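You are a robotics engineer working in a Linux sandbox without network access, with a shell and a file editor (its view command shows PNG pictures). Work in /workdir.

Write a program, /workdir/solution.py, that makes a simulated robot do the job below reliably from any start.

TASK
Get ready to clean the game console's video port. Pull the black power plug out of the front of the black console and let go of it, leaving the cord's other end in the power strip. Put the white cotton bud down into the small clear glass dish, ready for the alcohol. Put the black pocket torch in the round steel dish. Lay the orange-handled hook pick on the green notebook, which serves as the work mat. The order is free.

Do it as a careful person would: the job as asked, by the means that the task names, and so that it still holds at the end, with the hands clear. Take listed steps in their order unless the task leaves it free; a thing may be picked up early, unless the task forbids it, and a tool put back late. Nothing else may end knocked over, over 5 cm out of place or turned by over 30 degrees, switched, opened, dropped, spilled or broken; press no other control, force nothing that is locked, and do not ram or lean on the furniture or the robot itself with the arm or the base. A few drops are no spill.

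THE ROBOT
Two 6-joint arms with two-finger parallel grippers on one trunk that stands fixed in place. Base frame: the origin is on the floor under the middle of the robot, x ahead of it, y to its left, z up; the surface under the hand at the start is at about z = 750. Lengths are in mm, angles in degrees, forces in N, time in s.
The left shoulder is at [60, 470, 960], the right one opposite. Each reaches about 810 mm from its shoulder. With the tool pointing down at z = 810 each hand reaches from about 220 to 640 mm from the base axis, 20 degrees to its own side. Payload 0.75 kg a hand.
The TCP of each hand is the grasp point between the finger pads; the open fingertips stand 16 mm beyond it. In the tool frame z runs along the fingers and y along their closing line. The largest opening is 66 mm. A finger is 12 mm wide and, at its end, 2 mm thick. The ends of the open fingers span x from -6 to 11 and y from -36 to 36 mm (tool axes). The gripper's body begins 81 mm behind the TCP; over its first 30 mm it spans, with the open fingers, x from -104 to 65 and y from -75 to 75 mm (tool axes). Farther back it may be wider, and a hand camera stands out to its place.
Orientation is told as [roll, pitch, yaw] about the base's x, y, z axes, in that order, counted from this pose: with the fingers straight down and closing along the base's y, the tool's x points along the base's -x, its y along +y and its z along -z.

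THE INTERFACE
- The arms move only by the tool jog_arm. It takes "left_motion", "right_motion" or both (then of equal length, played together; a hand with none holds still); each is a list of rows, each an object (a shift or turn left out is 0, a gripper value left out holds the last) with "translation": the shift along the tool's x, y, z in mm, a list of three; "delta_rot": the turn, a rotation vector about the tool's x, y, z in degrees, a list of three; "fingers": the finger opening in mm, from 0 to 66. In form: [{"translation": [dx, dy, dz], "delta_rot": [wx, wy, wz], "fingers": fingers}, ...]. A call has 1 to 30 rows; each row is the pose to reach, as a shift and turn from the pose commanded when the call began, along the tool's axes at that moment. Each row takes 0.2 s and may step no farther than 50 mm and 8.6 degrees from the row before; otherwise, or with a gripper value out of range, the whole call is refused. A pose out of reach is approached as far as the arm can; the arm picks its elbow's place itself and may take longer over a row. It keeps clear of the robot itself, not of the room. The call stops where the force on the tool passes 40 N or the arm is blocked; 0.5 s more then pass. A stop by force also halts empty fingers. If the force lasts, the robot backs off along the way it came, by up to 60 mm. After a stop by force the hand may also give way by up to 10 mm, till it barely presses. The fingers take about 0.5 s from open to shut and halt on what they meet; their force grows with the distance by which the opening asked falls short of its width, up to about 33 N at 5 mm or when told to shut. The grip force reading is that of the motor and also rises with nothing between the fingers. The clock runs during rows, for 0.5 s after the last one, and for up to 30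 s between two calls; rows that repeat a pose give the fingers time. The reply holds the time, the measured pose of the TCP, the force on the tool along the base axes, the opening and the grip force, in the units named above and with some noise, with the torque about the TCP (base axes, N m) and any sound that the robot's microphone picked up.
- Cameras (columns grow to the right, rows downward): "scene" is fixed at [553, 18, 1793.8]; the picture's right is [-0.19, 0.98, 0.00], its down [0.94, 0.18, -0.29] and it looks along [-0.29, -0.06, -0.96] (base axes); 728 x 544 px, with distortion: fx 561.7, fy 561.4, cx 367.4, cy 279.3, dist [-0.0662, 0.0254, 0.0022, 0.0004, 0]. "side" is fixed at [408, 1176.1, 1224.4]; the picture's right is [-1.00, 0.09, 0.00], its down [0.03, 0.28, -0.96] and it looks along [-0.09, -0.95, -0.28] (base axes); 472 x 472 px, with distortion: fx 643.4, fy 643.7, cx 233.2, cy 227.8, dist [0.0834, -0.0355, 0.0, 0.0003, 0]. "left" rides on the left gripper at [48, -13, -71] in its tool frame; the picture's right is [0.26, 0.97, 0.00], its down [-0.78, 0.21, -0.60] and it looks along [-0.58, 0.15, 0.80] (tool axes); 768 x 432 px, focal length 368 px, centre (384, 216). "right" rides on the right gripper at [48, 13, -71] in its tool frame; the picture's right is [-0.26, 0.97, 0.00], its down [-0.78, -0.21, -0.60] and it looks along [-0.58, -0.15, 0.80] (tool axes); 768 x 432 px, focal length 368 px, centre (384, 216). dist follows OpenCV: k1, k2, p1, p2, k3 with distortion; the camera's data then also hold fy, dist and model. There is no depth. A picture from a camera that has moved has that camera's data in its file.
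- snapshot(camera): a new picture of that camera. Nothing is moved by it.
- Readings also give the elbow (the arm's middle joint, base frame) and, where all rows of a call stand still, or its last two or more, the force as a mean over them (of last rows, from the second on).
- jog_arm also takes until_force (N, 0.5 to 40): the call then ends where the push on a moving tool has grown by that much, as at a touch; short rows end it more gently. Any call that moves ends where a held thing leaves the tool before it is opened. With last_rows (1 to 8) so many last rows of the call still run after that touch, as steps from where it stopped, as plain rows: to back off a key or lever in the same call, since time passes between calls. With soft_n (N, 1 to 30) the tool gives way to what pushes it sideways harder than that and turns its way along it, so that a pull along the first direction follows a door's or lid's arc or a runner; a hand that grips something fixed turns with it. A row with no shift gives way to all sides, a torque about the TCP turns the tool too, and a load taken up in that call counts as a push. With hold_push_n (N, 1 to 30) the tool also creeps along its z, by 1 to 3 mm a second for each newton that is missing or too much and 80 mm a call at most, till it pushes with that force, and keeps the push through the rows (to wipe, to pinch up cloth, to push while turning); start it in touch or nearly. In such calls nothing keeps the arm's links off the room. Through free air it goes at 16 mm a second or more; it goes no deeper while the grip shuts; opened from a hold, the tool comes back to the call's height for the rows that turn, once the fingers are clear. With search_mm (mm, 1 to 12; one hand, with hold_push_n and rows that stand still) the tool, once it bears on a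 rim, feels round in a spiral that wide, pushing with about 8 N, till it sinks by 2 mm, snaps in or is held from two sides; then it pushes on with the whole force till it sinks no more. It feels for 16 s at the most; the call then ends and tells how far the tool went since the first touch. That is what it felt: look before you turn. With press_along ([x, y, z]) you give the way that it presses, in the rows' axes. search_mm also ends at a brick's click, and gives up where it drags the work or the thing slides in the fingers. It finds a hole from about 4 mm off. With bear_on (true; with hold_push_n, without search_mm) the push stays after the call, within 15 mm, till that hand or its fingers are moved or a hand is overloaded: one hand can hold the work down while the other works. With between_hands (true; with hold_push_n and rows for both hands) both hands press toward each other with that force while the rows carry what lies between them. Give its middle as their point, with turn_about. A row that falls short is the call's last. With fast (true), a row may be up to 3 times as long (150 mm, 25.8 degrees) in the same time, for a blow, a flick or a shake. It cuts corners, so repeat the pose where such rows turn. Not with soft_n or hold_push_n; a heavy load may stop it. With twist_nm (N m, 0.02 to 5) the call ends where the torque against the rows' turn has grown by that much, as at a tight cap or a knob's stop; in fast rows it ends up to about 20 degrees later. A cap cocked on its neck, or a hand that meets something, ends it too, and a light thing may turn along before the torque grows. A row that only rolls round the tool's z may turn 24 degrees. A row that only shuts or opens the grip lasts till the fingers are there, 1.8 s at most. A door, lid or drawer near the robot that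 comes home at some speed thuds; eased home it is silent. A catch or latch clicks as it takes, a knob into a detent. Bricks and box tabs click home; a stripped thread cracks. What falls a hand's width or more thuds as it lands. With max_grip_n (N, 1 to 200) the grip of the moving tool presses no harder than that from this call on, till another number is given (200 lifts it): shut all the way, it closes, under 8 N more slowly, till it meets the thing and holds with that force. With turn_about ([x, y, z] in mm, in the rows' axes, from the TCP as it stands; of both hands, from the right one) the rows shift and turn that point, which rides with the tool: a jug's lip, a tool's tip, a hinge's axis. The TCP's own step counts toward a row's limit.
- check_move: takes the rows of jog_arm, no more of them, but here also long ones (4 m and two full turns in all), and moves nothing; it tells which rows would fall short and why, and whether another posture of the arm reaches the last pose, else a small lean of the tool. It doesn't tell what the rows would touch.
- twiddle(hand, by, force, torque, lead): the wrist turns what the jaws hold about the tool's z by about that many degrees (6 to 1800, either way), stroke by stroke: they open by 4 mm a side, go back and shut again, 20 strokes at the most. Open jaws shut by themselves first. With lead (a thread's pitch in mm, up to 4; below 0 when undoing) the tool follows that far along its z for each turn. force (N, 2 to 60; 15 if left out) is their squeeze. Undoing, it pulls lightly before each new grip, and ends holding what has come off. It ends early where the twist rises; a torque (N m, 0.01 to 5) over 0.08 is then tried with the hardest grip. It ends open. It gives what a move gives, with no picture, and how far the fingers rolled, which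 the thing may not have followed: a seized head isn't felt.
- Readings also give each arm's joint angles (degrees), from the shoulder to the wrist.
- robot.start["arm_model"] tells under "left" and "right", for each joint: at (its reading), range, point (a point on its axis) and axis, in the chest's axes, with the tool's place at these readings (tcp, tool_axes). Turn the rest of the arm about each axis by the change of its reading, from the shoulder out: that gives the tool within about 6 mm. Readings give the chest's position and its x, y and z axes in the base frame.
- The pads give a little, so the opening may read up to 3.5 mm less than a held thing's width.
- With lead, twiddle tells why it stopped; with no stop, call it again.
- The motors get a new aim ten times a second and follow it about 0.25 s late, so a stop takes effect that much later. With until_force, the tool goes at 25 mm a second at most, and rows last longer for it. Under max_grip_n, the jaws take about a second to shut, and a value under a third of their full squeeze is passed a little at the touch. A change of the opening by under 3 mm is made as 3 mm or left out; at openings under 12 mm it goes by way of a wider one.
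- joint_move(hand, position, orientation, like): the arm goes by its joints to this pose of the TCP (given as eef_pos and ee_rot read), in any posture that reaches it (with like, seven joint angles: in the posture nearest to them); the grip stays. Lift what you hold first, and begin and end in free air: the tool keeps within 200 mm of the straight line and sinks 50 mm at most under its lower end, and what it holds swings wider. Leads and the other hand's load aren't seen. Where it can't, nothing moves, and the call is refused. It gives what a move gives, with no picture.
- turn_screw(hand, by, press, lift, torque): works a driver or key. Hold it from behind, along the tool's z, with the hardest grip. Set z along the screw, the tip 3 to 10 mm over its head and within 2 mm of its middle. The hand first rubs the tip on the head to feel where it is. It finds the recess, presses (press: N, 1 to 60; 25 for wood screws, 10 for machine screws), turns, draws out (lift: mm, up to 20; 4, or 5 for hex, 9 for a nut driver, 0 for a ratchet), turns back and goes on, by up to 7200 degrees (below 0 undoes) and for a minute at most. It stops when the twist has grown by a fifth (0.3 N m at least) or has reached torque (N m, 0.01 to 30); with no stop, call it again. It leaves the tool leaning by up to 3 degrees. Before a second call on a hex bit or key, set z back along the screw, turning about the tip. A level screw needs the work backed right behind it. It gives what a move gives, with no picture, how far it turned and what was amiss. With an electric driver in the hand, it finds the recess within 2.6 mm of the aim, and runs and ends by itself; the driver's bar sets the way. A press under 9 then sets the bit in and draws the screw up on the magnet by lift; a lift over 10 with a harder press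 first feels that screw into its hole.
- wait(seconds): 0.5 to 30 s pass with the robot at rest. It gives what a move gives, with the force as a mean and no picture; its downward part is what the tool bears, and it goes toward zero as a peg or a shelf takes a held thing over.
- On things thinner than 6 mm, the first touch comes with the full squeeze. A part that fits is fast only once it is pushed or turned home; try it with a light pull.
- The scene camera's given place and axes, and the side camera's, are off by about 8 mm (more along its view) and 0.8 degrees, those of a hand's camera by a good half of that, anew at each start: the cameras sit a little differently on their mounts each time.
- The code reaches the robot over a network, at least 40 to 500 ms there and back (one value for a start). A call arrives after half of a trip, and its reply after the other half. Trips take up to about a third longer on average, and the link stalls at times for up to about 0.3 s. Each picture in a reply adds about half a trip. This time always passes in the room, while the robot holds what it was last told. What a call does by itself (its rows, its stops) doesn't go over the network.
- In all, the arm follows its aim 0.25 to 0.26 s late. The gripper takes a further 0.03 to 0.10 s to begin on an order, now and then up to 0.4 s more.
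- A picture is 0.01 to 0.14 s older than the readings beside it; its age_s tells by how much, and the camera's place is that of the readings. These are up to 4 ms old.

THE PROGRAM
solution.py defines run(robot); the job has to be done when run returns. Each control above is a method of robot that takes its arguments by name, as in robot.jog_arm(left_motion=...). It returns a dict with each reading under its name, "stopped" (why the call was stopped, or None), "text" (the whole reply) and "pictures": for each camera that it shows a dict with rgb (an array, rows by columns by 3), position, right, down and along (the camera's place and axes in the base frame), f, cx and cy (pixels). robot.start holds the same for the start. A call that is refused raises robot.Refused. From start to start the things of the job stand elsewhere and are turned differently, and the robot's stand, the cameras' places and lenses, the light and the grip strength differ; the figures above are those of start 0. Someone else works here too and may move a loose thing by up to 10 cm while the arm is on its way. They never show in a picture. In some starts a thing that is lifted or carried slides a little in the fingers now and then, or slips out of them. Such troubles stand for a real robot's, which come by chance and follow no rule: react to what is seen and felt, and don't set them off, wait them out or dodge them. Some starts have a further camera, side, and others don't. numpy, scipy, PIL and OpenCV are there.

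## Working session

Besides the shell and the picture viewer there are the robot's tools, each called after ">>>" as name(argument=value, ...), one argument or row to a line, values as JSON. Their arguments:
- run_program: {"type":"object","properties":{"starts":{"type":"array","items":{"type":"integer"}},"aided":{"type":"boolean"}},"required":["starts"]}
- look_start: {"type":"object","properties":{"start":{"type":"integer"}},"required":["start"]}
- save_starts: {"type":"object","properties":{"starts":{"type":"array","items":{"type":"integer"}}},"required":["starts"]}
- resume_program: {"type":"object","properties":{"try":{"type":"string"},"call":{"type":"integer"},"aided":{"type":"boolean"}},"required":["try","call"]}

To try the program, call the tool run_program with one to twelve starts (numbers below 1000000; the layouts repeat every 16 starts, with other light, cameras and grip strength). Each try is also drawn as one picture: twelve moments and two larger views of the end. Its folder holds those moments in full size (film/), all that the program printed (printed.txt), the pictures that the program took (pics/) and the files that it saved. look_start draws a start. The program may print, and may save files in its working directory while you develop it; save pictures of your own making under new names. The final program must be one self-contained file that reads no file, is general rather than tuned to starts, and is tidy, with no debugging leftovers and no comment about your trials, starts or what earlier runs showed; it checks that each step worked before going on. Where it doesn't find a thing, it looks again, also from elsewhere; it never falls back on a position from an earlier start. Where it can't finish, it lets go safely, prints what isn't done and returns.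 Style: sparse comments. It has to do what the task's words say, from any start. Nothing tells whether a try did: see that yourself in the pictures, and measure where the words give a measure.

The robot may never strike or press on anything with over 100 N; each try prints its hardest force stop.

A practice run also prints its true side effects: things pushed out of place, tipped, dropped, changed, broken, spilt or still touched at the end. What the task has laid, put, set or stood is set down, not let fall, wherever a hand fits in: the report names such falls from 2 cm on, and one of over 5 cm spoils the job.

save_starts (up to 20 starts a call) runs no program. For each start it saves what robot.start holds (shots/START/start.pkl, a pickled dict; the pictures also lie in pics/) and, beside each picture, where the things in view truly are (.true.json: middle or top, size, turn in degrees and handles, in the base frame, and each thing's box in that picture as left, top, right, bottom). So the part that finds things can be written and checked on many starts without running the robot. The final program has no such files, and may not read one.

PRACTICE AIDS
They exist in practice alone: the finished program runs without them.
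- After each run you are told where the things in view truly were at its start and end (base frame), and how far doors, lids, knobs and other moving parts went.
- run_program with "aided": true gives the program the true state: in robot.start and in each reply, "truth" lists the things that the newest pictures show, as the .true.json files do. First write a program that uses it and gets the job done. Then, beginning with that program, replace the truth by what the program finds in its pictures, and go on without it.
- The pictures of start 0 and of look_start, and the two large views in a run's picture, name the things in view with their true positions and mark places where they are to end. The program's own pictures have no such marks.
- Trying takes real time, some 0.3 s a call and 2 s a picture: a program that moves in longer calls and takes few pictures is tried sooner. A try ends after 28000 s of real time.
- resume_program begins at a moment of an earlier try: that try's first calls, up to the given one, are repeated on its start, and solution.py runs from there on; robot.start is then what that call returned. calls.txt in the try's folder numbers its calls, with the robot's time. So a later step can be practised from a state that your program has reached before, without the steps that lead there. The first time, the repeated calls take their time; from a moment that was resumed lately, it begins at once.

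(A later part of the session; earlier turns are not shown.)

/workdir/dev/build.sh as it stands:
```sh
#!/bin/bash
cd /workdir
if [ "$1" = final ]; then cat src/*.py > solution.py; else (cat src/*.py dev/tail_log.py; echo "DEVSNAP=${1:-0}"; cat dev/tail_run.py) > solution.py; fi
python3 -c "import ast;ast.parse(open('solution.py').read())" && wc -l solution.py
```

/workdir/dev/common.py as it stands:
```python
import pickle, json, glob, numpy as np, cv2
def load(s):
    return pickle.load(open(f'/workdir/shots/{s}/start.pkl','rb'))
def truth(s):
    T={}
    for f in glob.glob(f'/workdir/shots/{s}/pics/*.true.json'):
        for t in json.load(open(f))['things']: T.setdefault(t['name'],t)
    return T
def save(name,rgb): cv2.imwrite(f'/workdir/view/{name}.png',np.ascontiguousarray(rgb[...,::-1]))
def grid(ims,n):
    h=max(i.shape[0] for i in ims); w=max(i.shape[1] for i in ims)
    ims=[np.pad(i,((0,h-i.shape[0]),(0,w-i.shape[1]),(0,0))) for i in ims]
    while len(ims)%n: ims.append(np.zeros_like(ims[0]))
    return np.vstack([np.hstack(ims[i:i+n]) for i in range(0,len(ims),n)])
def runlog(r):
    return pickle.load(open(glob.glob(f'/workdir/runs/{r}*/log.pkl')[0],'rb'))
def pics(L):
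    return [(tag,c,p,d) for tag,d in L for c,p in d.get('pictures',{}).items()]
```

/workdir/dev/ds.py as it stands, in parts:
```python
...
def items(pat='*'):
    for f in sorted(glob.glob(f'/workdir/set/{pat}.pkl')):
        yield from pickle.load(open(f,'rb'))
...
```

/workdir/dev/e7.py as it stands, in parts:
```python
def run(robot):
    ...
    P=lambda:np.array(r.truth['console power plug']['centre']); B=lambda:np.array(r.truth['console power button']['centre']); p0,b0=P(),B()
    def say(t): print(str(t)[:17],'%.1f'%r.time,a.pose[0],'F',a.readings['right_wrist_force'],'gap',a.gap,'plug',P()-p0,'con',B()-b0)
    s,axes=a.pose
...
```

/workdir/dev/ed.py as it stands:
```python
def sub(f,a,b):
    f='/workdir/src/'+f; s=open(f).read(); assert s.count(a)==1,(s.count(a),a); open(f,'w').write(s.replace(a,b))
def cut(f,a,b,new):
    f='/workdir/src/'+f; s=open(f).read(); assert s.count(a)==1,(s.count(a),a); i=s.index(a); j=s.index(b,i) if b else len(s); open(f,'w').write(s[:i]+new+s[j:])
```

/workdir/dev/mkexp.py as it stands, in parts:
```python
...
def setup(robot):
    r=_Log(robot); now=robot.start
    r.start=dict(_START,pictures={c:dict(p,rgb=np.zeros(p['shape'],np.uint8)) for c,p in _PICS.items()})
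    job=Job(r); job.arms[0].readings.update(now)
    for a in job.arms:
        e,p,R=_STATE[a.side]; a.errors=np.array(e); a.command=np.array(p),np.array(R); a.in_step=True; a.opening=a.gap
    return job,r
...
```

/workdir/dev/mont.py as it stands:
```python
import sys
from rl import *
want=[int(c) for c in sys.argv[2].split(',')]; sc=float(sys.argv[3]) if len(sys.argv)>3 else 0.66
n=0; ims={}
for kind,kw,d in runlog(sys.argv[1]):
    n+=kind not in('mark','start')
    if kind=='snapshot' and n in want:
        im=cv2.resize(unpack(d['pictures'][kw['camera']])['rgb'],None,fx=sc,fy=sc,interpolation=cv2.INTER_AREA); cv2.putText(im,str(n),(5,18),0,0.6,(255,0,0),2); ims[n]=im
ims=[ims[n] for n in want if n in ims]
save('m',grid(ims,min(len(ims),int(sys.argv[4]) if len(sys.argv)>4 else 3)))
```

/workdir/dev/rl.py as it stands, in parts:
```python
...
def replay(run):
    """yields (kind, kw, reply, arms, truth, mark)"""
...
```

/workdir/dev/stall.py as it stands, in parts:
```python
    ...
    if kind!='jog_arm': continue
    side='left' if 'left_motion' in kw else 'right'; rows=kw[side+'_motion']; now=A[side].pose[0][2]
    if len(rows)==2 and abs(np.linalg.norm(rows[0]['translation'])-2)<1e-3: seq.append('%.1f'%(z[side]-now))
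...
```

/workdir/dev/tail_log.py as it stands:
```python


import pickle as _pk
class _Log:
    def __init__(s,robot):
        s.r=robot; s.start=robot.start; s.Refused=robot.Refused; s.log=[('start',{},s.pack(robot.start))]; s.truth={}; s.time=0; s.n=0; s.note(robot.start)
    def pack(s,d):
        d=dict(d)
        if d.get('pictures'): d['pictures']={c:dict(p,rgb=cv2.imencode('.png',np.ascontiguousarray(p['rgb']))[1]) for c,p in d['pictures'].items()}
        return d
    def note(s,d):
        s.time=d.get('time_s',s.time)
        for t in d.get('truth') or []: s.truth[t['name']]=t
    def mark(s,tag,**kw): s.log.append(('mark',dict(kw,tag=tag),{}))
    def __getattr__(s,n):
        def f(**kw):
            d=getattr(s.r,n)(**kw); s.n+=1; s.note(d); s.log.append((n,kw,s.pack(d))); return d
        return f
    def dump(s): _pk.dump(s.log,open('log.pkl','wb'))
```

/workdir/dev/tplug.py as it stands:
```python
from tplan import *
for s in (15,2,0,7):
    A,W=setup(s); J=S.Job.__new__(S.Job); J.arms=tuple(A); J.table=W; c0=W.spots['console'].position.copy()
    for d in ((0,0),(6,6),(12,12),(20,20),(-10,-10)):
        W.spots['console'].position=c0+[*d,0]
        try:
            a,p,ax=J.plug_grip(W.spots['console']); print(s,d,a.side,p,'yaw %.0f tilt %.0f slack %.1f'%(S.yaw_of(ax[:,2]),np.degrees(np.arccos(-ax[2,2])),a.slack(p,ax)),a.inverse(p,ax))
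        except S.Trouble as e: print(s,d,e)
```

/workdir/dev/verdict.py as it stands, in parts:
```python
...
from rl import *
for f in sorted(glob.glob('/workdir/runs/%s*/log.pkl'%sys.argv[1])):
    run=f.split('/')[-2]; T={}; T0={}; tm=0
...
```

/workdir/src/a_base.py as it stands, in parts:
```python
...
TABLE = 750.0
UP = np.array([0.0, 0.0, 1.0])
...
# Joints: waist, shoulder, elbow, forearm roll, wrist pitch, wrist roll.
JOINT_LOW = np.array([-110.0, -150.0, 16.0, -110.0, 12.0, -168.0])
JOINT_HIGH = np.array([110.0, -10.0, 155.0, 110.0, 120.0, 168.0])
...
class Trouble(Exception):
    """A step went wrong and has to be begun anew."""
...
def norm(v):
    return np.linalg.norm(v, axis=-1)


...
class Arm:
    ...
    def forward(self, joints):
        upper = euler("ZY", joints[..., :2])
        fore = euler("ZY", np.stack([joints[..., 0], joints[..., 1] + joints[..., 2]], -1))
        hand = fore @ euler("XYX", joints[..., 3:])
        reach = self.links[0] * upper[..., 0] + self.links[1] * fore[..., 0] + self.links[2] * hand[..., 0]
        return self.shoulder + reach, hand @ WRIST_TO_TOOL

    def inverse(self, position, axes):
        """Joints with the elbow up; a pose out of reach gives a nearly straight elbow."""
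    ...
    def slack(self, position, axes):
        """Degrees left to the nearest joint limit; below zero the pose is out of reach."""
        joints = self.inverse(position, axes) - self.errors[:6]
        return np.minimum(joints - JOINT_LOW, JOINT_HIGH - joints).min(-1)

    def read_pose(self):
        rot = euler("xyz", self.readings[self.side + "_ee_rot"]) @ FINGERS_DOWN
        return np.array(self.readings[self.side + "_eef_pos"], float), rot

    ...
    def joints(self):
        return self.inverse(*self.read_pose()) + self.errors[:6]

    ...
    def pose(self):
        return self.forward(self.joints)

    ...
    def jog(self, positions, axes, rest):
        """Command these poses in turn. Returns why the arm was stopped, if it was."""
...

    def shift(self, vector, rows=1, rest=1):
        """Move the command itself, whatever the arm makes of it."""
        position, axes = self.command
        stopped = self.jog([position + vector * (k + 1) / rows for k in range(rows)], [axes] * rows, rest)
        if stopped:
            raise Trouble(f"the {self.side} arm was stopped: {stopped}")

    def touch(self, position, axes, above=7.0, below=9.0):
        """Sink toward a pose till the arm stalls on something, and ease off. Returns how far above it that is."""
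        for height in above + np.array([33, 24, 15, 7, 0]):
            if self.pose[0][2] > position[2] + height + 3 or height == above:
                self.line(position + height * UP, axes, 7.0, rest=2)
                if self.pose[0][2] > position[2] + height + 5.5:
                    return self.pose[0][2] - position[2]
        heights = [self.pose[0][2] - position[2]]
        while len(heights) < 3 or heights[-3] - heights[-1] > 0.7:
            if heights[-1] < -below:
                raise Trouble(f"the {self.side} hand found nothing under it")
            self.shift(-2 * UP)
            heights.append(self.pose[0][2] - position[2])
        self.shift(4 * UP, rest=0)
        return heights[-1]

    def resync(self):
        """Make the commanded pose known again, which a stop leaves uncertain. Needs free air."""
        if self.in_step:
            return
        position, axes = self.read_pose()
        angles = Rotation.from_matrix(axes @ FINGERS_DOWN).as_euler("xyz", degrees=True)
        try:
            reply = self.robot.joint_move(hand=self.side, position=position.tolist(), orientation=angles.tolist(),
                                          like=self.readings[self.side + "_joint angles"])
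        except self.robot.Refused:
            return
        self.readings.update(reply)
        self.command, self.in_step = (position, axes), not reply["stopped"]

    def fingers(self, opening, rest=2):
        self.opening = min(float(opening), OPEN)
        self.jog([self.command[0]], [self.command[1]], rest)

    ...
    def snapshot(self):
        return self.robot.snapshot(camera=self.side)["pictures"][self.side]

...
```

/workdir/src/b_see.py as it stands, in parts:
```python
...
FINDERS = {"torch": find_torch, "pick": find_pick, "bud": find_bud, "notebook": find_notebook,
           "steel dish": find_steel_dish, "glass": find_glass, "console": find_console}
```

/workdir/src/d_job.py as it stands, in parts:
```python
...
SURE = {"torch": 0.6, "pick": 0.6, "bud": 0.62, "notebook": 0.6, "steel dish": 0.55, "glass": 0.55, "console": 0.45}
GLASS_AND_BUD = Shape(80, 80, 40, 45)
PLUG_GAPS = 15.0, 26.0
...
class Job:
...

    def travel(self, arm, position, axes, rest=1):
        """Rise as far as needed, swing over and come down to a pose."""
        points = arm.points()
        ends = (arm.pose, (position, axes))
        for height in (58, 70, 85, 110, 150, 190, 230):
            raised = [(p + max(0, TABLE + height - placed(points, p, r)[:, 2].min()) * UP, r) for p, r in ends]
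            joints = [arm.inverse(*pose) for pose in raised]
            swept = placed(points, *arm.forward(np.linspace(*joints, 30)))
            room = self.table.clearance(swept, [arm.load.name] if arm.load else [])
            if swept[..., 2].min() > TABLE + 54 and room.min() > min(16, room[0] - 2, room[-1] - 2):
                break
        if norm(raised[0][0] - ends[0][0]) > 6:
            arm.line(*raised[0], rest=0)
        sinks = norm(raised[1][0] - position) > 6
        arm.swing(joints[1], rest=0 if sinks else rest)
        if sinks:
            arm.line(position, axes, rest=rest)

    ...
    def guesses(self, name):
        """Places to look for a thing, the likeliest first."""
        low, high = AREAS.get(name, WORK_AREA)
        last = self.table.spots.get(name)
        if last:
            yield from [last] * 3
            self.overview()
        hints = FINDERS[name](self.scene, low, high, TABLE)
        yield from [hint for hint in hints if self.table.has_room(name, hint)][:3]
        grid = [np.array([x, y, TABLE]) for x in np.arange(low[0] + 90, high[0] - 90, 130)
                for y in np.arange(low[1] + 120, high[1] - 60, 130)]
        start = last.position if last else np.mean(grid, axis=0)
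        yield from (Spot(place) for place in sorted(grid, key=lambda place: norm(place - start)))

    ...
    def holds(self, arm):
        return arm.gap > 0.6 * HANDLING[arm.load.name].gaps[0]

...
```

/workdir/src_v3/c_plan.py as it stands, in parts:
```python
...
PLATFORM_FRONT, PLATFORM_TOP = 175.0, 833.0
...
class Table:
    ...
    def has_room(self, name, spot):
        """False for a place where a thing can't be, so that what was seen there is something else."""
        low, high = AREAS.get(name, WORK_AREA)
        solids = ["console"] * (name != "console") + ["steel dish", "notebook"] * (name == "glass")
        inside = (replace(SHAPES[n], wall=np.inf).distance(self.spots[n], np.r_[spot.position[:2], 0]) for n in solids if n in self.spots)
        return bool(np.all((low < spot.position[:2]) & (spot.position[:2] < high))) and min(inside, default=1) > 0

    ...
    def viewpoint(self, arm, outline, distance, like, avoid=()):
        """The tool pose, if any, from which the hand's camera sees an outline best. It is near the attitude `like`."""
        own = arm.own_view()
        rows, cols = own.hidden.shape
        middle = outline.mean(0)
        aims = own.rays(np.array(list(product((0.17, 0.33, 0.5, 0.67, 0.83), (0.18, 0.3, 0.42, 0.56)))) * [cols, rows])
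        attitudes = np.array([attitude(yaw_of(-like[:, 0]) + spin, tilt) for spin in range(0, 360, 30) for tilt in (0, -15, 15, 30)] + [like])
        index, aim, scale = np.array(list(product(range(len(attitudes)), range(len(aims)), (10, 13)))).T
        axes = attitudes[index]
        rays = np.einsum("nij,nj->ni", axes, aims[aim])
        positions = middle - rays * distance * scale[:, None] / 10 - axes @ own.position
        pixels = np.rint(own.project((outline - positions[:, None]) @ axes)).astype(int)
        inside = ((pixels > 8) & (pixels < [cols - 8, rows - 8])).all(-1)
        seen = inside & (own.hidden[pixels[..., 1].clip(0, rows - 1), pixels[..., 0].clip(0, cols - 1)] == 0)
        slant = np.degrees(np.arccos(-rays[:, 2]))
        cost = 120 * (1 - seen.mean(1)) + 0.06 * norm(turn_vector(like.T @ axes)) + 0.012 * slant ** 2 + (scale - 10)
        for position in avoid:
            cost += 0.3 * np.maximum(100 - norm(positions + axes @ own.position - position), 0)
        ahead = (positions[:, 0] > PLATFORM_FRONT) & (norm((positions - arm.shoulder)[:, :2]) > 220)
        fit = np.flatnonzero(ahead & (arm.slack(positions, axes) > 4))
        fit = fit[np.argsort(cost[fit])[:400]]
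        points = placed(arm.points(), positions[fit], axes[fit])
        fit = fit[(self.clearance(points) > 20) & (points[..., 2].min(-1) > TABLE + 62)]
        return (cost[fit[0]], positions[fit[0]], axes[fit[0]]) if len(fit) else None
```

```bash
cd /workdir/dev; cat rl.py | head -60; cat > tstop.py <<'EOF'
from rl import *
np.set_printoptions(suppress=True,precision=1,linewidth=220)
for f in sorted(glob.glob('/workdir/runs/%s*/log.pkl'%sys.argv[1])):
  run=f.split('/')[-2]; n=0; prev={}
  for kind,kw,d,A,T,mark in replay(run):
    n+=kind not in('mark','start')
    if kind in('jog_arm','joint_move') and d['stopped'] and 'force' in d['stopped']:
        s='left' if 'left_motion' in kw or kw.get('hand')=='left' else 'right'; a=A[s]; q=a.inverse(*a.read_pose())
        rows=kw.get(s+'_motion',[]); 
        print(run,n,s,d['stopped'][:18],'of',len(rows),a.pose[0],'q',q,'dq',q-prev[s],'F',np.array(d[s+'_wrist_force']))
    prev={s:a.inverse(*a.read_pose()) for s,a in A.items()}
EOF
python3 tstop.py 02[34]; sed -n '/c9[0-9] /p;/c10[0-3] /p' ../runs/024_start59/trace.txt | cut -c1-170
```

```text
import sys,os; sys.path.insert(0,'/workdir')
from common import *
np.set_printoptions(suppress=True,linewidth=200,precision=1)
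import types
def source():
    m=types.ModuleType('S'); sys.modules['S']=m
    exec(compile(''.join(open(f).read() for f in sorted(glob.glob('/workdir/src/*.py'))),'S','exec'),m.__dict__); return m
S=source()
def unpack(p): return dict(p,rgb=cv2.imdecode(p['rgb'],cv2.IMREAD_COLOR))
class Fake: pass
def replay(run):
    """yields (kind, kw, reply, arms, truth, mark)"""
    L=runlog(run); f=Fake(); f.start=dict(L[0][2]); f.start['pictures']={c:unpack(p) for c,p in f.start['pictures'].items()}
    rd=dict(f.start); A={s:S.Arm(f,s,rd) for s in('left','right')}; T={}; mark=None
    for kind,kw,d in L:
        for t in d.get('truth') or []: T[t['name']]=t
        if 'left_eef_pos' in d: rd.update(d)
        if kind=='mark':
            mark=kw
            if kw['tag']=='caldone': A[kw['side']].errors=kw['errors']
        yield kind,kw,d,A,T,mark
NAMES={'torch':'pocket torch','pick':'hook pick','bud':'cotton bud','notebook':'notebook','steel dish':'steel parts dish','glass':'small glass dish','console':'console power plug'}
def true_spot(n,T):
    t=T[NAMES[n]]; c=np.array(t['centre'],float); yaw=t['yaw']
    if n=='pick': c=c-35.5*S.heading(yaw)
    if n=='console': c=c+[43,14,0]; yaw=0
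    if n=='notebook': yaw+=90
    return c,yaw
def report(n,spots,T,tol):
    c,yaw=true_spot(n,T); d=[np.linalg.norm((s.position-c)[:2]) for s in spots]
    good=[(s,k) for k,(s,e) in enumerate(zip(spots,d)) if e<tol]; bad=[s.score for s,e in zip(spots,d) if e>=tol]
    if not good: return None,max(bad+[0])
    s=good[0][0]; return (s.score,(s.position-c)[:2],0 if n in('glass','steel dish') else S.wrap(s.yaw-yaw,360 if n in('pick','torch') else 180),s.whole),max(bad+[0])
023_start53 115 right stopped in row 4 ( of 4 [ 652.2 -147.4  782.7] q [ 33.8 -17.5  38.5 -29.2  43.8  53.1] dq [ 0.4 -2.8  6.7 -3.5 -5.   4.1] F [-32.1 -20.1   4.5]
023_start54 92 right stopped in row 1 ( of 6 [ 425.6 -357.4  765. ] q [ 17.5 -51.2 102.2  -0.8  41.4 107.8] dq [-0.   0.1 -0.2  0.2 -0.2 -0.1] F [-1.   0.4 -1.2]
023_start63 114 right stopped in row 4 ( of 4 [643.3 -95.9 780.9] q [ 40.  -16.   43.  -58.5  34.1  78.7] dq [ 1.  -2.1  5.9 -6.9 -2.1  8.3] F [-8.3 -6.1  2.4]
024_start56 44 right stopped in row 4 ( of 19 [ 584.1 -176.1  942. ] q [ 33.1 -29.8  25.  -10.5  83.   33.3] dq [-2.2 -2.1  4.8  0.4 -0.8 -2.3] F [-27.8 -17.1  -6.4]
024_start56 62 left stopped in row 4 ( of 20 [404.3  37.4 856.6] q [-54.  -21.4  25.6   8.   93.9  56.4] dq [ 2.2 -1.4  2.5 -1.  -0.5 -1. ] F [-20.3  28.6  -1.7]
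024_start57 64 left stopped in row 4 ( of 20 [468.6 127.3 849.4] q [-38.9 -21.1  26.5  -3.4  98.1 -23.1] dq [ 1.8 -2.   3.8  0.4 -1.   1.3] F [-28.3  23.   -2.9]
024_start57 68 left stopped in row 4 ( of 20 [467.1 132.2 849.4] q [-38.7 -22.3  28.8  -3.2  97.3 -23. ] dq [ 2.2 -2.4  3.9  0.6 -1.   1.7] F [-28.   21.9  -2.2]
024_start57 126 right stopped in row 4 ( of 4 [596.9 -94.6 779. ] q [ 41.1 -22.   52.9 -50.3  37.6  85.3] dq [ 0.7 -1.8  5.4 -4.5 -3.1  5.6] F [-29.8 -20.4   5.2]
024_start57 209 left stopped in row 4 ( of 18 [355.4 -42.1 851.7] q [-64.5 -19.9  22.9  12.6  84.9  81.6] dq [ 1.  -1.   2.8 -4.2 -3.6 -1.4] F [-8.4 17.7 -2.8]
024_start57 211 left stopped in row 5 ( of 6 [347.2 -34.2 841.9] q [-66.3 -19.7  25.   16.8  86.   81.3] dq [-1.8  0.2  1.4  4.3  1.5 -0.3] F [  3.7 -10.6   1.9]
024_start57 216 left stopped in row 4 ( of 17 [347.6 -43.  854.2] q [-65.1 -21.   24.6  12.3  84.5  80.8] dq [ 1.2 -0.8  1.4 -4.5 -3.2 -1. ] F [-4.1 10.6 -0.8]
024_start57 221 left stopped in row 3 ( of 18 [346.8 -42.4 852. ] q [-65.8 -21.   25.3  14.2  84.2  80.9] dq [ 0.6 -0.5  1.4 -2.9 -2.7 -0.9] F [-1.8  7.5 -1.1]
024_start57 226 left stopped in row 3 ( of 18 [348.7 -40.4 853.5] q [-65.6 -20.7  24.4  14.5  85.2  81.2] dq [ 0.6 -0.5  0.6 -2.3 -1.6 -0.7] F [0.  3.2 2.7]
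024_start57 231 left stopped in row 3 ( of 17 [347.6 -42.7 858.2] q [-65.7 -21.   24.   14.1  85.3  81. ] dq [ 0.6 -0.7  1.2 -2.8 -2.6 -0.8] F [-1.5  7.1 -2. ]
024_start57 233 left stopped in row 4 ( of 6 [346.6 -37.3 847.8] q [-66.2 -20.7  25.8  16.   84.9  81.2] dq [-0.5 -0.6  2.1  2.  -0.9  0.1] F [ 1.3 -6.2  2.6]
024_start57 238 left stopped in row 4 ( of 17 [346.2 -40.1 849.9] q [-65.2 -22.5  28.4  12.5  82.   80.1] dq [ 1.1 -1.4  3.5 -4.2 -4.6 -1.5] F [-2.1  7.6 -1.5]
024_start57 243 left stopped in row 3 ( of 18 [347.8 -39.6 854.1] q [-65.7 -21.   24.9  14.4  85.2  81. ] dq [ 0.7 -0.5  1.1 -2.6 -2.2 -0.8] F [-6.9 16.2 -2.4]
024_start57 307 left stopped in row 4 ( of 18 [354.5 -41.3 855.7] q [-64.6 -20.   22.4  12.7  85.8  82.2] dq [ 0.9 -0.9  1.8 -4.1 -2.7 -1.1] F [-14.6  31.   -1.4]
024_start57 312 left stopped in row 3 ( of 18 [348.4 -39.8 857.2] q [-65.8 -20.   22.3  15.   87.3  81.7] dq [ 0.4 -0.4  0.6 -1.9 -1.6 -0.4] F [  7.1 -13.9   0.3]
024_start57 317 left stopped in row 3 ( of 18 [348.3 -41.8 858.1] q [-65.9 -20.2  22.7  14.9  86.6  81.8] dq [ 0.5 -0.5  1.9 -2.1 -2.6 -0.5] F [  6.5 -15.2   0.6]
024_start59 99 right stopped in row 1 ( of 2 [ 286.2 -418.6  780.6] q [ 10.8 -70.6 133.9   4.2  26.4 103.1] dq [ 0.2 -0.2  0.1 -0.2  0.7 -0.2] F [-0.7  2.7  3.1]
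024_start59 113 right stopped in row 4 ( of 4 [ 589.1 -245.7  783.5] q [ 24.9 -35.8  72.1 -18.   28.7  42.8] dq [ 0.6 -2.   5.6 -4.6 -5.8  4.7] F [-26.4 -10.1   4.5]
024_start61 106 right stopped in row 3 ( of 4 [ 648.1 -148.4  784.4] q [ 32.9 -19.8  42.9 -26.6  38.6  48.8] dq [ 0.4 -2.5  6.2 -3.7 -4.6  4.3] F [-31.9 -19.4   4.1]
024_start62 116 right stopped in row 4 ( of 4 [591.9 -98.9 781.9] q [ 41.2 -20.1  42.2 -28.6  45.9  53.6] dq [ 0.7 -2.7  6.9 -3.4 -5.   4.4] F [-29.7 -23.7   2.2]
024_start62 243 right stopped in row 4 ( of 20 [499.  -80.9 935.7] q [  46.2  -30.7   28.4  -13.6   85.6 -116.4] dq [-1.7 -2.2  3.1  0.4 -0.6  2.7] F [-23.8 -23.4  -6.6]
 190.2 c96 touch(right,[294.0, -418.0, 779.5],R(y-90 t-0)) -> 0.2 pos [294.1, -418.8, 779.9] gap 16.0 F33
 190.2 c96 > release(right,40)
 191.4 c97 fingers(right,21.0) -> None pos [291.8, -418.7, 779.9] gap 20.1 F0
 192.8 c98 fingers(right,30.5) -> None pos [288.5, -418.7, 779.8] gap 28.1 F0
 193.7 c99 STOPPED right stopped in row 1 (right hand): the force on the tool passed its limit at 61 N (the readings are from after the stop); the commanded pose is now t
 193.7 c99 fingers(right,40.0) -> None pos [286.2, -418.6, 780.6] gap 31.2 F0
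 200.7 c102 look(right,steel dish,Spot(294,-421|0 s0.89),None,..) -> view 
 200.7 c102 detect(view,steel dish,[294.0, -421.0, 791.0]) -> Spot(300,-426|0 s0.87) 
```

```bash
cd /workdir/dev; cat > ttouch.py <<'EOF'
from rl import *
import re
for f in sorted(glob.glob('/workdir/runs/%s*/trace.txt'%sys.argv[1])):
  run=f.split('/')[-2]; L=open(f).read().split('\n'); out=[]; what=''
  for i,l in enumerate(L):
    m=re.search(r'> (take\((\w+)|unplug)',l)
    if m: what=m[2] or 'plug'
    m=re.search(r'touch\(.*-> (\S+) pos (\[.*\]) gap (\S+)',l)
    if m:
        p0=np.array(eval(m[2])); last=None
        for l2 in L[i+1:i+7]:
            m2=re.search(r'fingers\(\w+,(\S+)\).* pos (\[.*\]) gap (\S+)',l2)
            if m2: last=np.array(eval(m2[2]))-p0
            elif 'release' not in l2 and 'STOPPED' not in l2: break
        if last is not None: out.append('%s%s h%.0f d%.1f z%.1f'%(what[:2],'T' if 'fingers' in L[i+1] or 'STOP' in L[i+1] else 'L',float(m[1]),np.hypot(*last[:2]),last[2]))
  print(run[4:],' | '.join(out))
EOF
python3 ttouch.py 02[34]
cat > e8.py <<'EOF'
def run(robot):
    job,r=setup(robot); a=job.arms[1]; a.opening=0.0
    def say(t): print(str(t)[:17],'%.1f'%r.time,a.pose[0],'lead',a.inverse(*a.command)-a.inverse(*a.read_pose()),'F',a.readings['right_wrist_force'],'gap',a.gap)
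    say('start')
    say(a.jog(*a.forward((a.inverse(*a.read_pose())+a.leads.mean(0))[None]),0))
    for g in (21,30.5,40): a.fingers(g,rest=1); say(g)
    a.snapshot(); r.dump()
EOF
python3 mkexp.py 024_start59 96 e8.py
```

```text
start48 
start49 toT h-0 d1.3 z0.3 | toL h1 d0.9 z-0.1 | plL h-2 d0.4 z0.2 | piT h-1 d0.1 z-0.5 | piL h1 d0.4 z0.1 | buT h-0 d1.7 z-0.1
start50 
start51 toT h-1 d1.2 z-0.1 | toL h-0 d0.4 z0.2 | plL h-2 d1.3 z0.8 | piT h-1 d1.0 z-0.4 | piL h-1 d1.0 z0.1 | piT h2 d3.5 z0.2 | piL h1 d0.1 z-0.2 | buT h-1 d3.3 z0.1
start52 
start53 toT h-0 d0.2 z0.0 | toL h-0 d1.5 z0.2 | plL h-1 d3.2 z-0.2 | piT h-3 d0.8 z0.2 | piL h-1 d0.4 z0.1 | buT h1 d1.1 z-0.2
start54 toT h-1 d1.6 z-0.3 | toT h-1 d0.7 z-0.2 | toL h0 d1.6 z0.3 | plL h-2 d3.3 z0.2 | piT h-2 d2.8 z-0.6 | piL h-2 d1.1 z0.2 | buT h-2 d0.1 z0.0
start63 toT h-1 d0.7 z-0.1 | toL h-0 d0.4 z0.2 | plL h-2 d2.4 z1.4 | piT h-2 d4.6 z0.0 | piL h-1 d0.2 z0.1 | buT h-1 d1.7 z-0.2
start48 toT h0 d1.2 z-0.3 | toL h1 d3.2 z0.1 | plL h-1 d2.5 z0.2 | piT h1 d0.3 z0.2 | piL h-0 d2.0 z-0.2 | buT h0 d3.5 z0.0
start50 toT h-1 d1.1 z0.0 | toL h0 d0.7 z0.2 | plL h-2 d0.7 z-0.2 | piT h-1 d1.2 z0.0 | piL h-0 d0.1 z-0.1 | piT h-0 d0.1 z0.0 | piL h0 d0.2 z0.0 | buT h-1 d0.2 z0.1
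start52 toT h0 d0.3 z0.0 | toL h1 d0.9 z0.3 | plL h0 d1.6 z0.2 | piT h-0 d0.7 z0.0 | piL h-0 d0.9 z0.1 | buT h-0 d0.1 z-0.1
start55 toT h-0 d1.3 z0.2 | toL h0 d2.4 z0.4 | plL h-0 d4.1 z0.4 | piT h-1 d0.4 z0.1 | piL h0 d2.2 z-0.2 | buT h0 d2.1 z0.1
start56 toT h-2 d0.4 z0.1 | toL h-1 d0.6 z0.2 | plL h-2 d3.2 z0.3 | piT h2 d0.2 z0.0 | piL h1 d2.5 z0.0 | buT h-2 d0.3 z-0.1
start57 toT h0 d0.8 z-0.1 | toL h1 d2.7 z-0.1 | plL h-1 d2.2 z-0.2 | piT h-0 d1.3 z0.3 | piL h-0 d1.0 z0.3 | buT h-0 d1.0 z0.1 | buL h-0 d0.1 z0.3 | buT h-0 d0.1 z-0.1
start58 toT h-0 d3.3 z-0.1 | toL h0 d0.9 z0.3 | plL h5 d1.3 z-1.4 | piT h-1 d0.7 z0.1 | piL h1 d0.6 z-0.9 | buT h-1 d0.5 z-0.1 | buT h-1 d0.7 z0.0 | buL h-4 d1.1 z0.1 | buT h0 d1.1 z0.1
start59 toT h0 d0.9 z0.2 | toL h0 d7.9 z0.7 | plL h-0 d0.5 z0.3 | piT h-1 d0.4 z0.2 | piL h-0 d1.6 z-0.1 | buT h0 d3.0 z-0.1
start60 toT h0 d0.8 z-0.2 | toL h1 d0.6 z0.0 | plL h-1 d0.4 z0.0 | piT h0 d0.7 z-1.0 | piL h-1 d1.8 z1.0 | buT h0 d0.1 z0.1 | buT h0 d1.6 z0.3
start61 toT h-0 d0.9 z-0.1 | toL h0 d0.4 z0.1 | plL h-1 d4.7 z-0.2 | piT h-1 d1.5 z0.1 | piL h-0 d0.7 z-0.3 | buT h1 d2.2 z0.0
start62 toT h-1 d0.4 z0.0 | toL h-0 d1.5 z0.3 | plL h-2 d3.5 z0.0 | piT h1 d0.1 z0.0 | piL h-0 d0.5 z-0.1 | buT h0 d0.4 z0.1
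```

>>> resume_program(
  try="024_start59",
  call=96,
  aided=true,
)

```text
start 59: the program ran to its end; ended at 196 s after 5 calls; force stops 0; side effects: none; picture: runs/025_start59/film.png
truly, at the start (base frame, mm): console power plug middle [607.0, -248.0, 779.0], turned -90.0 degrees; cotton bud middle [436.0, -72.0, 752.0], turned -142.0 degrees; small glass dish middle [343.0, -267.0, 767.0], turned -109.0 degrees; pocket torch middle [431.0, -370.0, 760.0], turned -91.0 degrees; steel parts dish middle [297.0, -427.0, 771.0], turned -172.0 degrees; hook pick middle [261.0, -123.0, 758.0], turned 167.0 degrees; notebook middle [334.0, 147.0, 756.0], turned -90.0 degrees; bottle cap middle [635.0, -472.0, 937.0], turned -102.0 degrees; torch button middle [430.0, -385.0, 770.0], slid to -0.0 (shut 0.0, open 2.0); console video plug middle [515.0, -53.0, 755.0], turned -140.0 degrees; wooden toothpick middle [465.0, -403.0, 753.0], turned 13.0 degrees; alcohol bottle middle [635.0, -472.0, 846.0], turned -102.0 degrees; video lead middle [612.0, 101.0, 754.0]; console power cord middle [642.0, -304.0, 763.0]; console power button middle [672.0, -234.0, 807.0], slid to -0.0 (shut 0.0, open 2.0); power strip switch middle [722.0, -375.0, 783.0], turned to 12.0 degrees (shut -12.0, open 12.0)
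truly, at the end (base frame, mm): console power plug middle [607.0, -248.0, 779.0], turned -90.0 degrees; cotton bud middle [436.0, -72.0, 752.0], turned -142.0 degrees; small glass dish middle [343.0, -267.0, 767.0], turned -109.0 degrees; pocket torch middle [300.0, -420.0, 774.0], turned -93.0 degrees; steel parts dish middle [298.0, -426.0, 771.0], turned -170.0 degrees; hook pick middle [261.0, -123.0, 758.0], turned 167.0 degrees; notebook middle [334.0, 147.0, 756.0], turned -90.0 degrees; torch button middle [300.0, -435.0, 784.0], slid to -0.0 (shut 0.0, open 2.0); wooden toothpick middle [470.0, -403.0, 751.0], turned 13.0 degrees; left thumb stick middle [507.0, 429.0, 791.0], turned to 0.0 degrees (shut 0.0, open 20.0); left stick dome middle [507.0, 429.0, 778.0], turned to -0.0 degrees (shut 0.0, open 20.0); number two button middle [482.0, 394.0, 779.0], slid to -0.0 (shut 0.0, open 2.0); link button middle [506.0, 385.0, 779.0], slid to -0.0 (shut 0.0, open 2.0); alcohol bottle middle [635.0, -472.0, 846.0], turned -102.0 degrees; game controller middle [480.0, 385.0, 764.0], turned -90.0 degrees; number four button middle [482.0, 356.0, 779.0], slid to -0.0 (shut 0.0, open 2.0)
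truly, parts that move: torch button slides from 0 (shut) to 2 (open) mm: -0 at the start, -0 to -0 on the way, -0 at the end; console power button slides from 0 (shut) to 2 (open) mm: -0 at the start, -0 to -0 on the way, -0 at the end; power strip switch turns from -12 (shut) to 12 (open) degrees: 12 at the start, 12 to 12 on the way, 12 at the end; left thumb stick turns from 0 (shut) to 20 (open) degrees: 0 at the start, 0 to 0 on the way, 0 at the end; number two button slides from 0 (shut) to 2 (open) mm: -0 at the start, -0 to -0 on the way, -0 at the end; left stick dome turns from 0 (shut) to 20 (open) degrees: -0 at the start, -0 to -0 on the way, -0 at the end; link button slides from 0 (shut) to 2 (open) mm: -0 at the start, -0 to -0 on the way, -0 at the end; number four button slides from 0 (shut) to 2 (open) mm: -0 at the start, -0 to -0 on the way, -0 at the end
start 190.2 [ 294.1 -419.   779.9] lead [ 0.2  0.2  0.3  0.4 -0.3 -0.4] F [0.8, -5.9, 15.3] gap 16.0
None 191.2 [ 293.9 -418.9  780.1] lead [-0.1 -0.9 -0.2  0.2 -0.2 -0.3] F [-6.3, -1.3, 0.0] gap 16.0
21 192.5 [ 295.2 -418.5  780. ] lead [-0.  -0.9 -0.2 -0.1  0.2  0. ] F [-2.2, -1.6, -2.7] gap 20.9
30.5 193.9 [ 295.4 -418.9  780.1] lead [-0.1 -0.9 -0.2  0.5  0.2 -0.5] F [1.0, -1.6, -2.6] gap 30.8
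40 195.3 [ 295.2 -418.   780.1] lead [-0.1 -0.9 -0.2 -0.3  0.2  0.1] F [1.7, 0.1, -3.1] gap 39.9
```

```bash
cd /workdir/dev; cat tplan.py; python3 tplan.py > /tmp/plan_before.txt; python3 - <<'EOF'
from ed import *
f='a_base.py'
sub(f,'''        self.shift(4 * UP, rest=0)
        return heights[-1]
''','''        self.relax()
        return heights[-1]

    def relax(self):
        """Stop pressing, but stay: command each joint to the middle of its friction band."""
        self.jog(*self.forward(self.inverse(*self.read_pose())[None] + self.leads.mean(0)), rest=0)
''')
cut(f,'    def shift(self, vector','    def touch(','')
sub(f,'''            self.shift(-2 * UP)
''','''            self.jog([self.command[0] - 2 * UP], [self.command[1]], rest=1)
''')
sub(f,'JOINT_LOW = np.array([-110.0, -150.0, 16.0,','JOINT_LOW = np.array([-110.0, -150.0, 24.0,')
f='c_plan.py'
sub(f,'''        ahead = (positions[:, 0] > PLATFORM_FRONT) & (norm((positions - arm.shoulder)[:, :2]) > 220)
        fit = np.flatnonzero(ahead & (arm.slack(positions, axes) > 4))
''','''        slack = arm.slack(positions, axes)
        cost += np.maximum(16 - slack, 0)
        ahead = (positions[:, 0] > PLATFORM_FRONT) & (norm((positions - arm.shoulder)[:, :2]) > 220)
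        fit = np.flatnonzero(ahead & (slack > 4))
''')
f='d_job.py'
sub(f,'''    def travel(self, arm, position, axes, rest=1):
        """Rise as far as needed, swing over and come down to a pose."""
''','''    def travel(self, arm, position, axes, rest=1):
        """Go to a pose. Near full stretch the joints' friction can stop the arm in free air; it then goes on."""
        for _ in range(5):
            try:
                return self.fly(arm, position, axes, rest)
            except Trouble:
                if arm.joints[2] > STRETCHED_ELBOW or arm.pose[0][2] < TABLE + 45 or arm.load and not self.holds(arm):
                    raise
                arm.resync()
        raise Trouble(f"the {arm.side} arm does not get away")

    def fly(self, arm, position, axes, rest):
        """Rise as far as needed, swing over and come down to a pose."""
''')
sub(f,'GLASS_AND_BUD =','STRETCHED_ELBOW = 42.0\nGLASS_AND_BUD =')
EOF
python3 tplan.py > /tmp/plan_after.txt; diff /tmp/plan_before.txt /tmp/plan_after.txt | cut -c1-260; python3 tplug.py | cut -c1-120 | head -10
```

```text
from rl import *
import time
rng=np.random.default_rng(0)
def setup(s):
    f=Fake(); f.start=load(s); rd=dict(f.start); A=[S.Arm(f,x,rd) for x in('left','right')]; T=truth(s); W=S.Table()
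    for n in NAMES:
        if NAMES[n] in T: W.spots[n]=S.Spot(*true_spot(n,T))
    return A,W
if __name__=='__main__':
  for s in range(16):
    A,W=setup(s); o=[]; t0=time.time()
    for n in S.HANDLING:
        p=W.transfer(A,n)
        if p is None: o.append(n+' NONE'); continue
        c,pos,ax,ld,a,relay=p
        o.append('%s %s%s c%.0f off%.0f'%(n,a.side[0],'+relay' if relay else '',c,np.degrees(np.arccos(-ax[2,2]))))
        if relay:
            b=A[1-A.index(a)]; c2,p2,a2=W.set_down(a,W.midway_poses(a,b,n),ld,a.inverse(pos,ax)); q=p2+a2@ld.position
            W.spots[n]=S.Spot(q,S.yaw_of((a2@ld.axes)[:,0])); p=W.transfer(A,n); o.append('(%d,%d)'%tuple(q[:2])+(' NONE' if p is None else ' %s%s c%.0f'%(p[4].side[0],'+relay' if p[5] else '',p[0])))
        del W.spots[n]
    print(s,' | '.join(o),'%.1fs'%(time.time()-t0))
1c1
< 0 torch r c0 off0 | pick l c10 off10 | bud l c6 off0 2.0s
---
> 0 torch r c0 off0 | pick l c10 off10 | bud l c6 off0 2.1s
3,6c3,6
< 2 torch r c0 off0 | pick r c18 off30 | bud r c8 off0 2.2s
< 3 torch r c0 off0 | pick r+relay c22 off0 | (240,-40) l c1 | bud r c5 off0 2.9s
< 4 torch r c0 off0 | pick l c4 off0 | bud l c8 off0 2.3s
< 5 torch r c3 off0 | pick l c13 off30 | bud r c6 off0 2.0s
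---
> 2 torch r c0 off0 | pick r+relay c19 off0 | (320,-20) l c1 | bud r c9 off0 3.1s
> 3 torch r c0 off0 | pick r+relay c22 off0 | (240,-40) l c1 | bud r c5 off0 2.7s
> 4 torch r c0 off0 | pick l c4 off0 | bud l c8 off0 2.1s
> 5 torch r c3 off0 | pick l c13 off30 | bud r c6 off0 1.9s
8,9c8,9
< 7 torch r c0 off0 | pick r c12 off20 | bud r c5 off0 1.1s
< 8 torch r c0 off0 | pick l c14 off16 | bud r c11 off0 2.2s
---
> 7 torch r c0 off0 | pick r c12 off20 | bud r c5 off0 1.0s
> 8 torch r c0 off0 | pick l c14 off16 | bud r c13 off4 2.2s
11c11
< 10 torch r c0 off0 | pick r c15 off21 | bud l+relay c20 off0 | (240,-80) r c7 2.3s
---
> 10 torch r c0 off0 | pick r c15 off31 | bud l+relay c20 off0 | (240,-80) r c7 2.3s
13,16c13,16
< 12 torch r c0 off0 | pick l c13 off20 | bud r c7 off0 2.0s
< 13 torch r c0 off0 | pick l c1 offnan | bud r c5 off0 1.6s
< 14 torch r c0 off0 | pick l c2 off0 | bud l c7 off0 2.3s
< 15 torch r c0 off0 | pick l c8 off20 | bud l c10 off6 1.5s
---
> 12 torch r c0 off0 | pick l c13 off21 | bud r c7 off0 2.0s
> 13 torch r c0 off0 | pick l c1 offnan | bud r c5 off0 1.5s
> 14 torch r c0 off0 | pick l c2 off0 | bud l c7 off0 2.1s
> 15 torch r c0 off0 | pick l c8 off20 | bud l c10 off6 1.4s
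15 (0, 0) right [650.1 -98.  784.8] yaw 0 tilt 50 slack 3.2 [ 40.4 -13.2  36.2 -53.7  38.   75.7]
15 (6, 6) right [656.2 -93.  784.8] yaw 8 tilt 50 slack 4.5 [ 38.7 -14.5  38.8 -51.2  30.1  67.9]
15 (12, 12) right [662.3 -87.4 784.8] yaw 12 tilt 50 slack 3.6 [ 37.8 -13.6  37.  -46.5  27.4  60.3]
15 (20, 20) right [670.3 -79.4 784.8] yaw 12 tilt 50 slack 0.1 [ 37.9 -10.1  29.6 -41.7  30.2  55. ]
15 (-10, -10) right [ 641.2 -108.   785.9] yaw 0 tilt 40 slack 4.5 [ 38.6 -14.5  33.5 -35.6  43.6  58.9]
2 (0, 0) right [ 650.6 -148.   785.4] yaw 0 tilt 45 slack 10.2 [ 35.6 -20.2  47.9 -48.8  33.2  70.6]
2 (6, 6) right [ 656.6 -142.   785.4] yaw 0 tilt 45 slack 8.3 [ 35.8 -18.3  43.8 -46.6  34.7  68. ]
2 (12, 12) right [ 662.1 -136.   784.8] yaw 0 tilt 50 slack 7.1 [ 36.7 -17.1  44.1 -57.3  32.9  78.2]
2 (20, 20) right [ 670.1 -128.   784.8] yaw 0 tilt 50 slack 4.2 [ 36.8 -14.2  38.1 -53.5  34.8  73.7]
2 (-10, -10) right [ 641.2 -158.   785.9] yaw 0 tilt 40 slack 12.3 [ 34.6 -22.3  49.5 -39.7  34.9  62.1]/workdir/dev/tplan.py:16: RuntimeWarning: invalid value encountered in arccos
  o.append('%s %s%s c%.0f off%.0f'%(n,a.side[0],'+relay' if relay else '',c,np.degrees(np.arccos(-ax[2,2]))))
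/workdir/dev/tplan.py:16: RuntimeWarning: invalid value encountered in arccos
  o.append('%s %s%s c%.0f off%.0f'%(n,a.side[0],'+relay' if relay else '',c,np.degrees(np.arccos(-ax[2,2]))))
```

```bash
cd /workdir/dev; ./build.sh 0; cat tr.sh; ./tr.sh 023_start53 150 168 | cut -c1-190; ./tr.sh 024_start60 55 64| cut -c1-150; ./tr.sh 024_start57 61 67| cut -c1-150;  python3 mont.py 024_start60 57,59,61,63 0.8 2
```

```text
1552 solution.py
#!/bin/bash
# tr.sh run from to
awk -v a=${2:-0} -v b=${3:-9999} '{c=substr($2,2)+0; if(c>=a&&c<=b) print}' /workdir/runs/$1*/trace.txt | grep -v "look(\|fingers([a-z]*,[1-9]" | sed -E 's/^ *[0-9.]+ //; s/,view,/,/; s/\[([-0-9]+)\.[0-9], ([-0-9]+)\.[0-9], ([-0-9]+)\.[0-9]\]/[\1,\2,\3]/' | awk '/detect.*None/{n++; if(n>2){next}} !/detect.*None/{if(n>2)print "   ...",n,"misses"; n=0} {print}' | cut -c1-130
c156 touch(left,[319,-121,769],R(y-18 t30)) -> -3.1 pos [320.6, -122.8, 766.4] gap 36.7 F2
c157 fingers(left,0) -> None pos [321,-123,766] gap 15.6 F33
c158 holds(left) -> True 
c158 take(pick) -> left 
c158 > deliver(left)
c160 holds(left) -> True 
c161 touch(left,[313,159,782],R(y10 t30)) -> 47.8 pos [315.8, 158.6, 830.2] gap 15.6 F33
c161 deliver(left) TROUBLE the pick met something above its place
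c161 > recover()
c161 holds(left) -> True 
c161 > deliver(left)
c164 detect(view,notebook,[354,167,763]) -> Spot(356,172|10 s0.98) 
c166 holds(left) -> True 
c55 detect(view,pick,[237,-134,758]) -> Spot(240,-138|47 s0.95) 
c57 detect(view,bud,[407,-36,752]) -> None 
c59 detect(view,bud,[326,-444,752]) -> None 
c61 detect(view,bud,[283,-81,752]) -> Spot(409,-41|32 s0.63 part) 
c64 detect(view,bud,[409,-40,752]) -> Spot(409,-42|31 s0.94) 
c64 is_home(torch) -> False 
c64 > take(torch)
c61 detect(view,pick,[245,30,758]) -> Spot(237,52|271 s0.97) 
c63 detect(view,bud,[429,59,752]) -> None 
c64 STOPPED left stopped in row 4 (left hand): the force on the tool passed its limit at 40 N (the readings are from after the sto
c64 > recover()
c67 detect(view,bud,[429,59,752]) -> Spot(419,79|107 s0.64) 
c67 is_home(torch) -> False 
c67 > take(torch)
```

View /workdir/view/m.png

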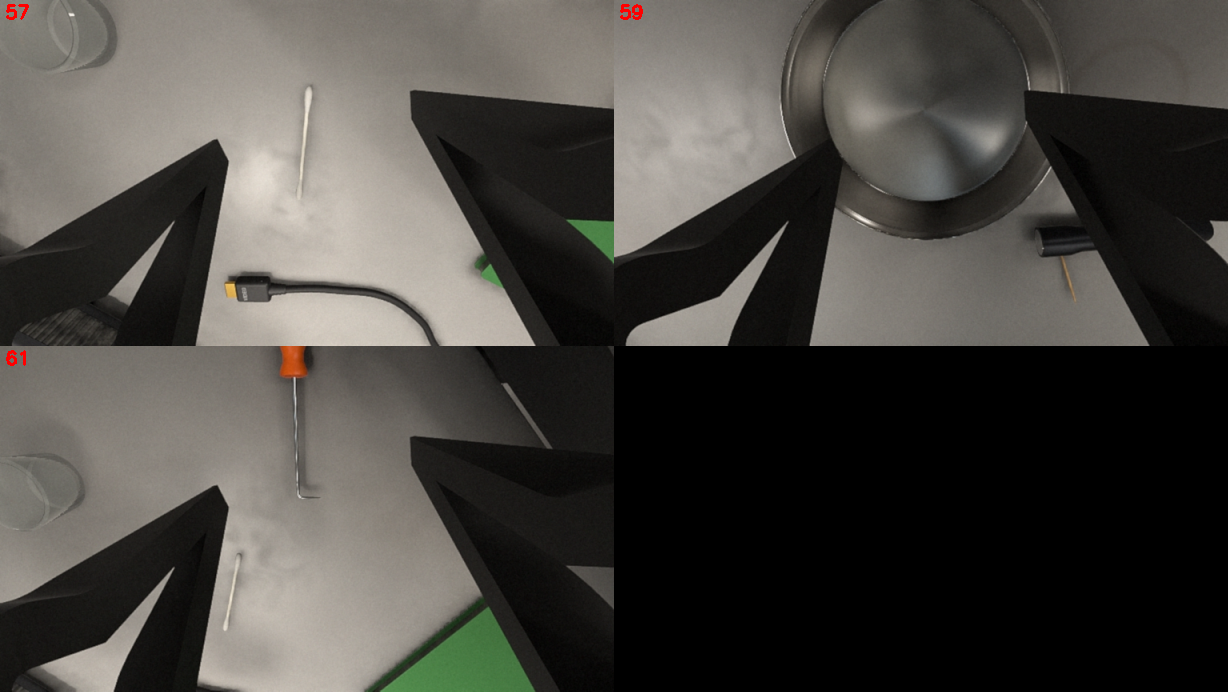

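```bash
cd /workdir/dev; python3 - <<'EOF'
from ed import *
sub('a_base.py','position[2] + height + 5.5:','position[2] + 1.08 * height + 5.5:')
sub('d_job.py','''        hints = FINDERS[name](self.scene, low, high, TABLE)
        yield from [hint for hint in hints if self.table.has_room(name, hint)][:3]
''','''        hints = [hint for hint in FINDERS[name](self.scene, low, high, TABLE) if self.table.has_room(name, hint)]
        yield from hints[:1] + hints[:3]
''')
EOF
./build.sh 0
```

```text
1552 solution.py
```

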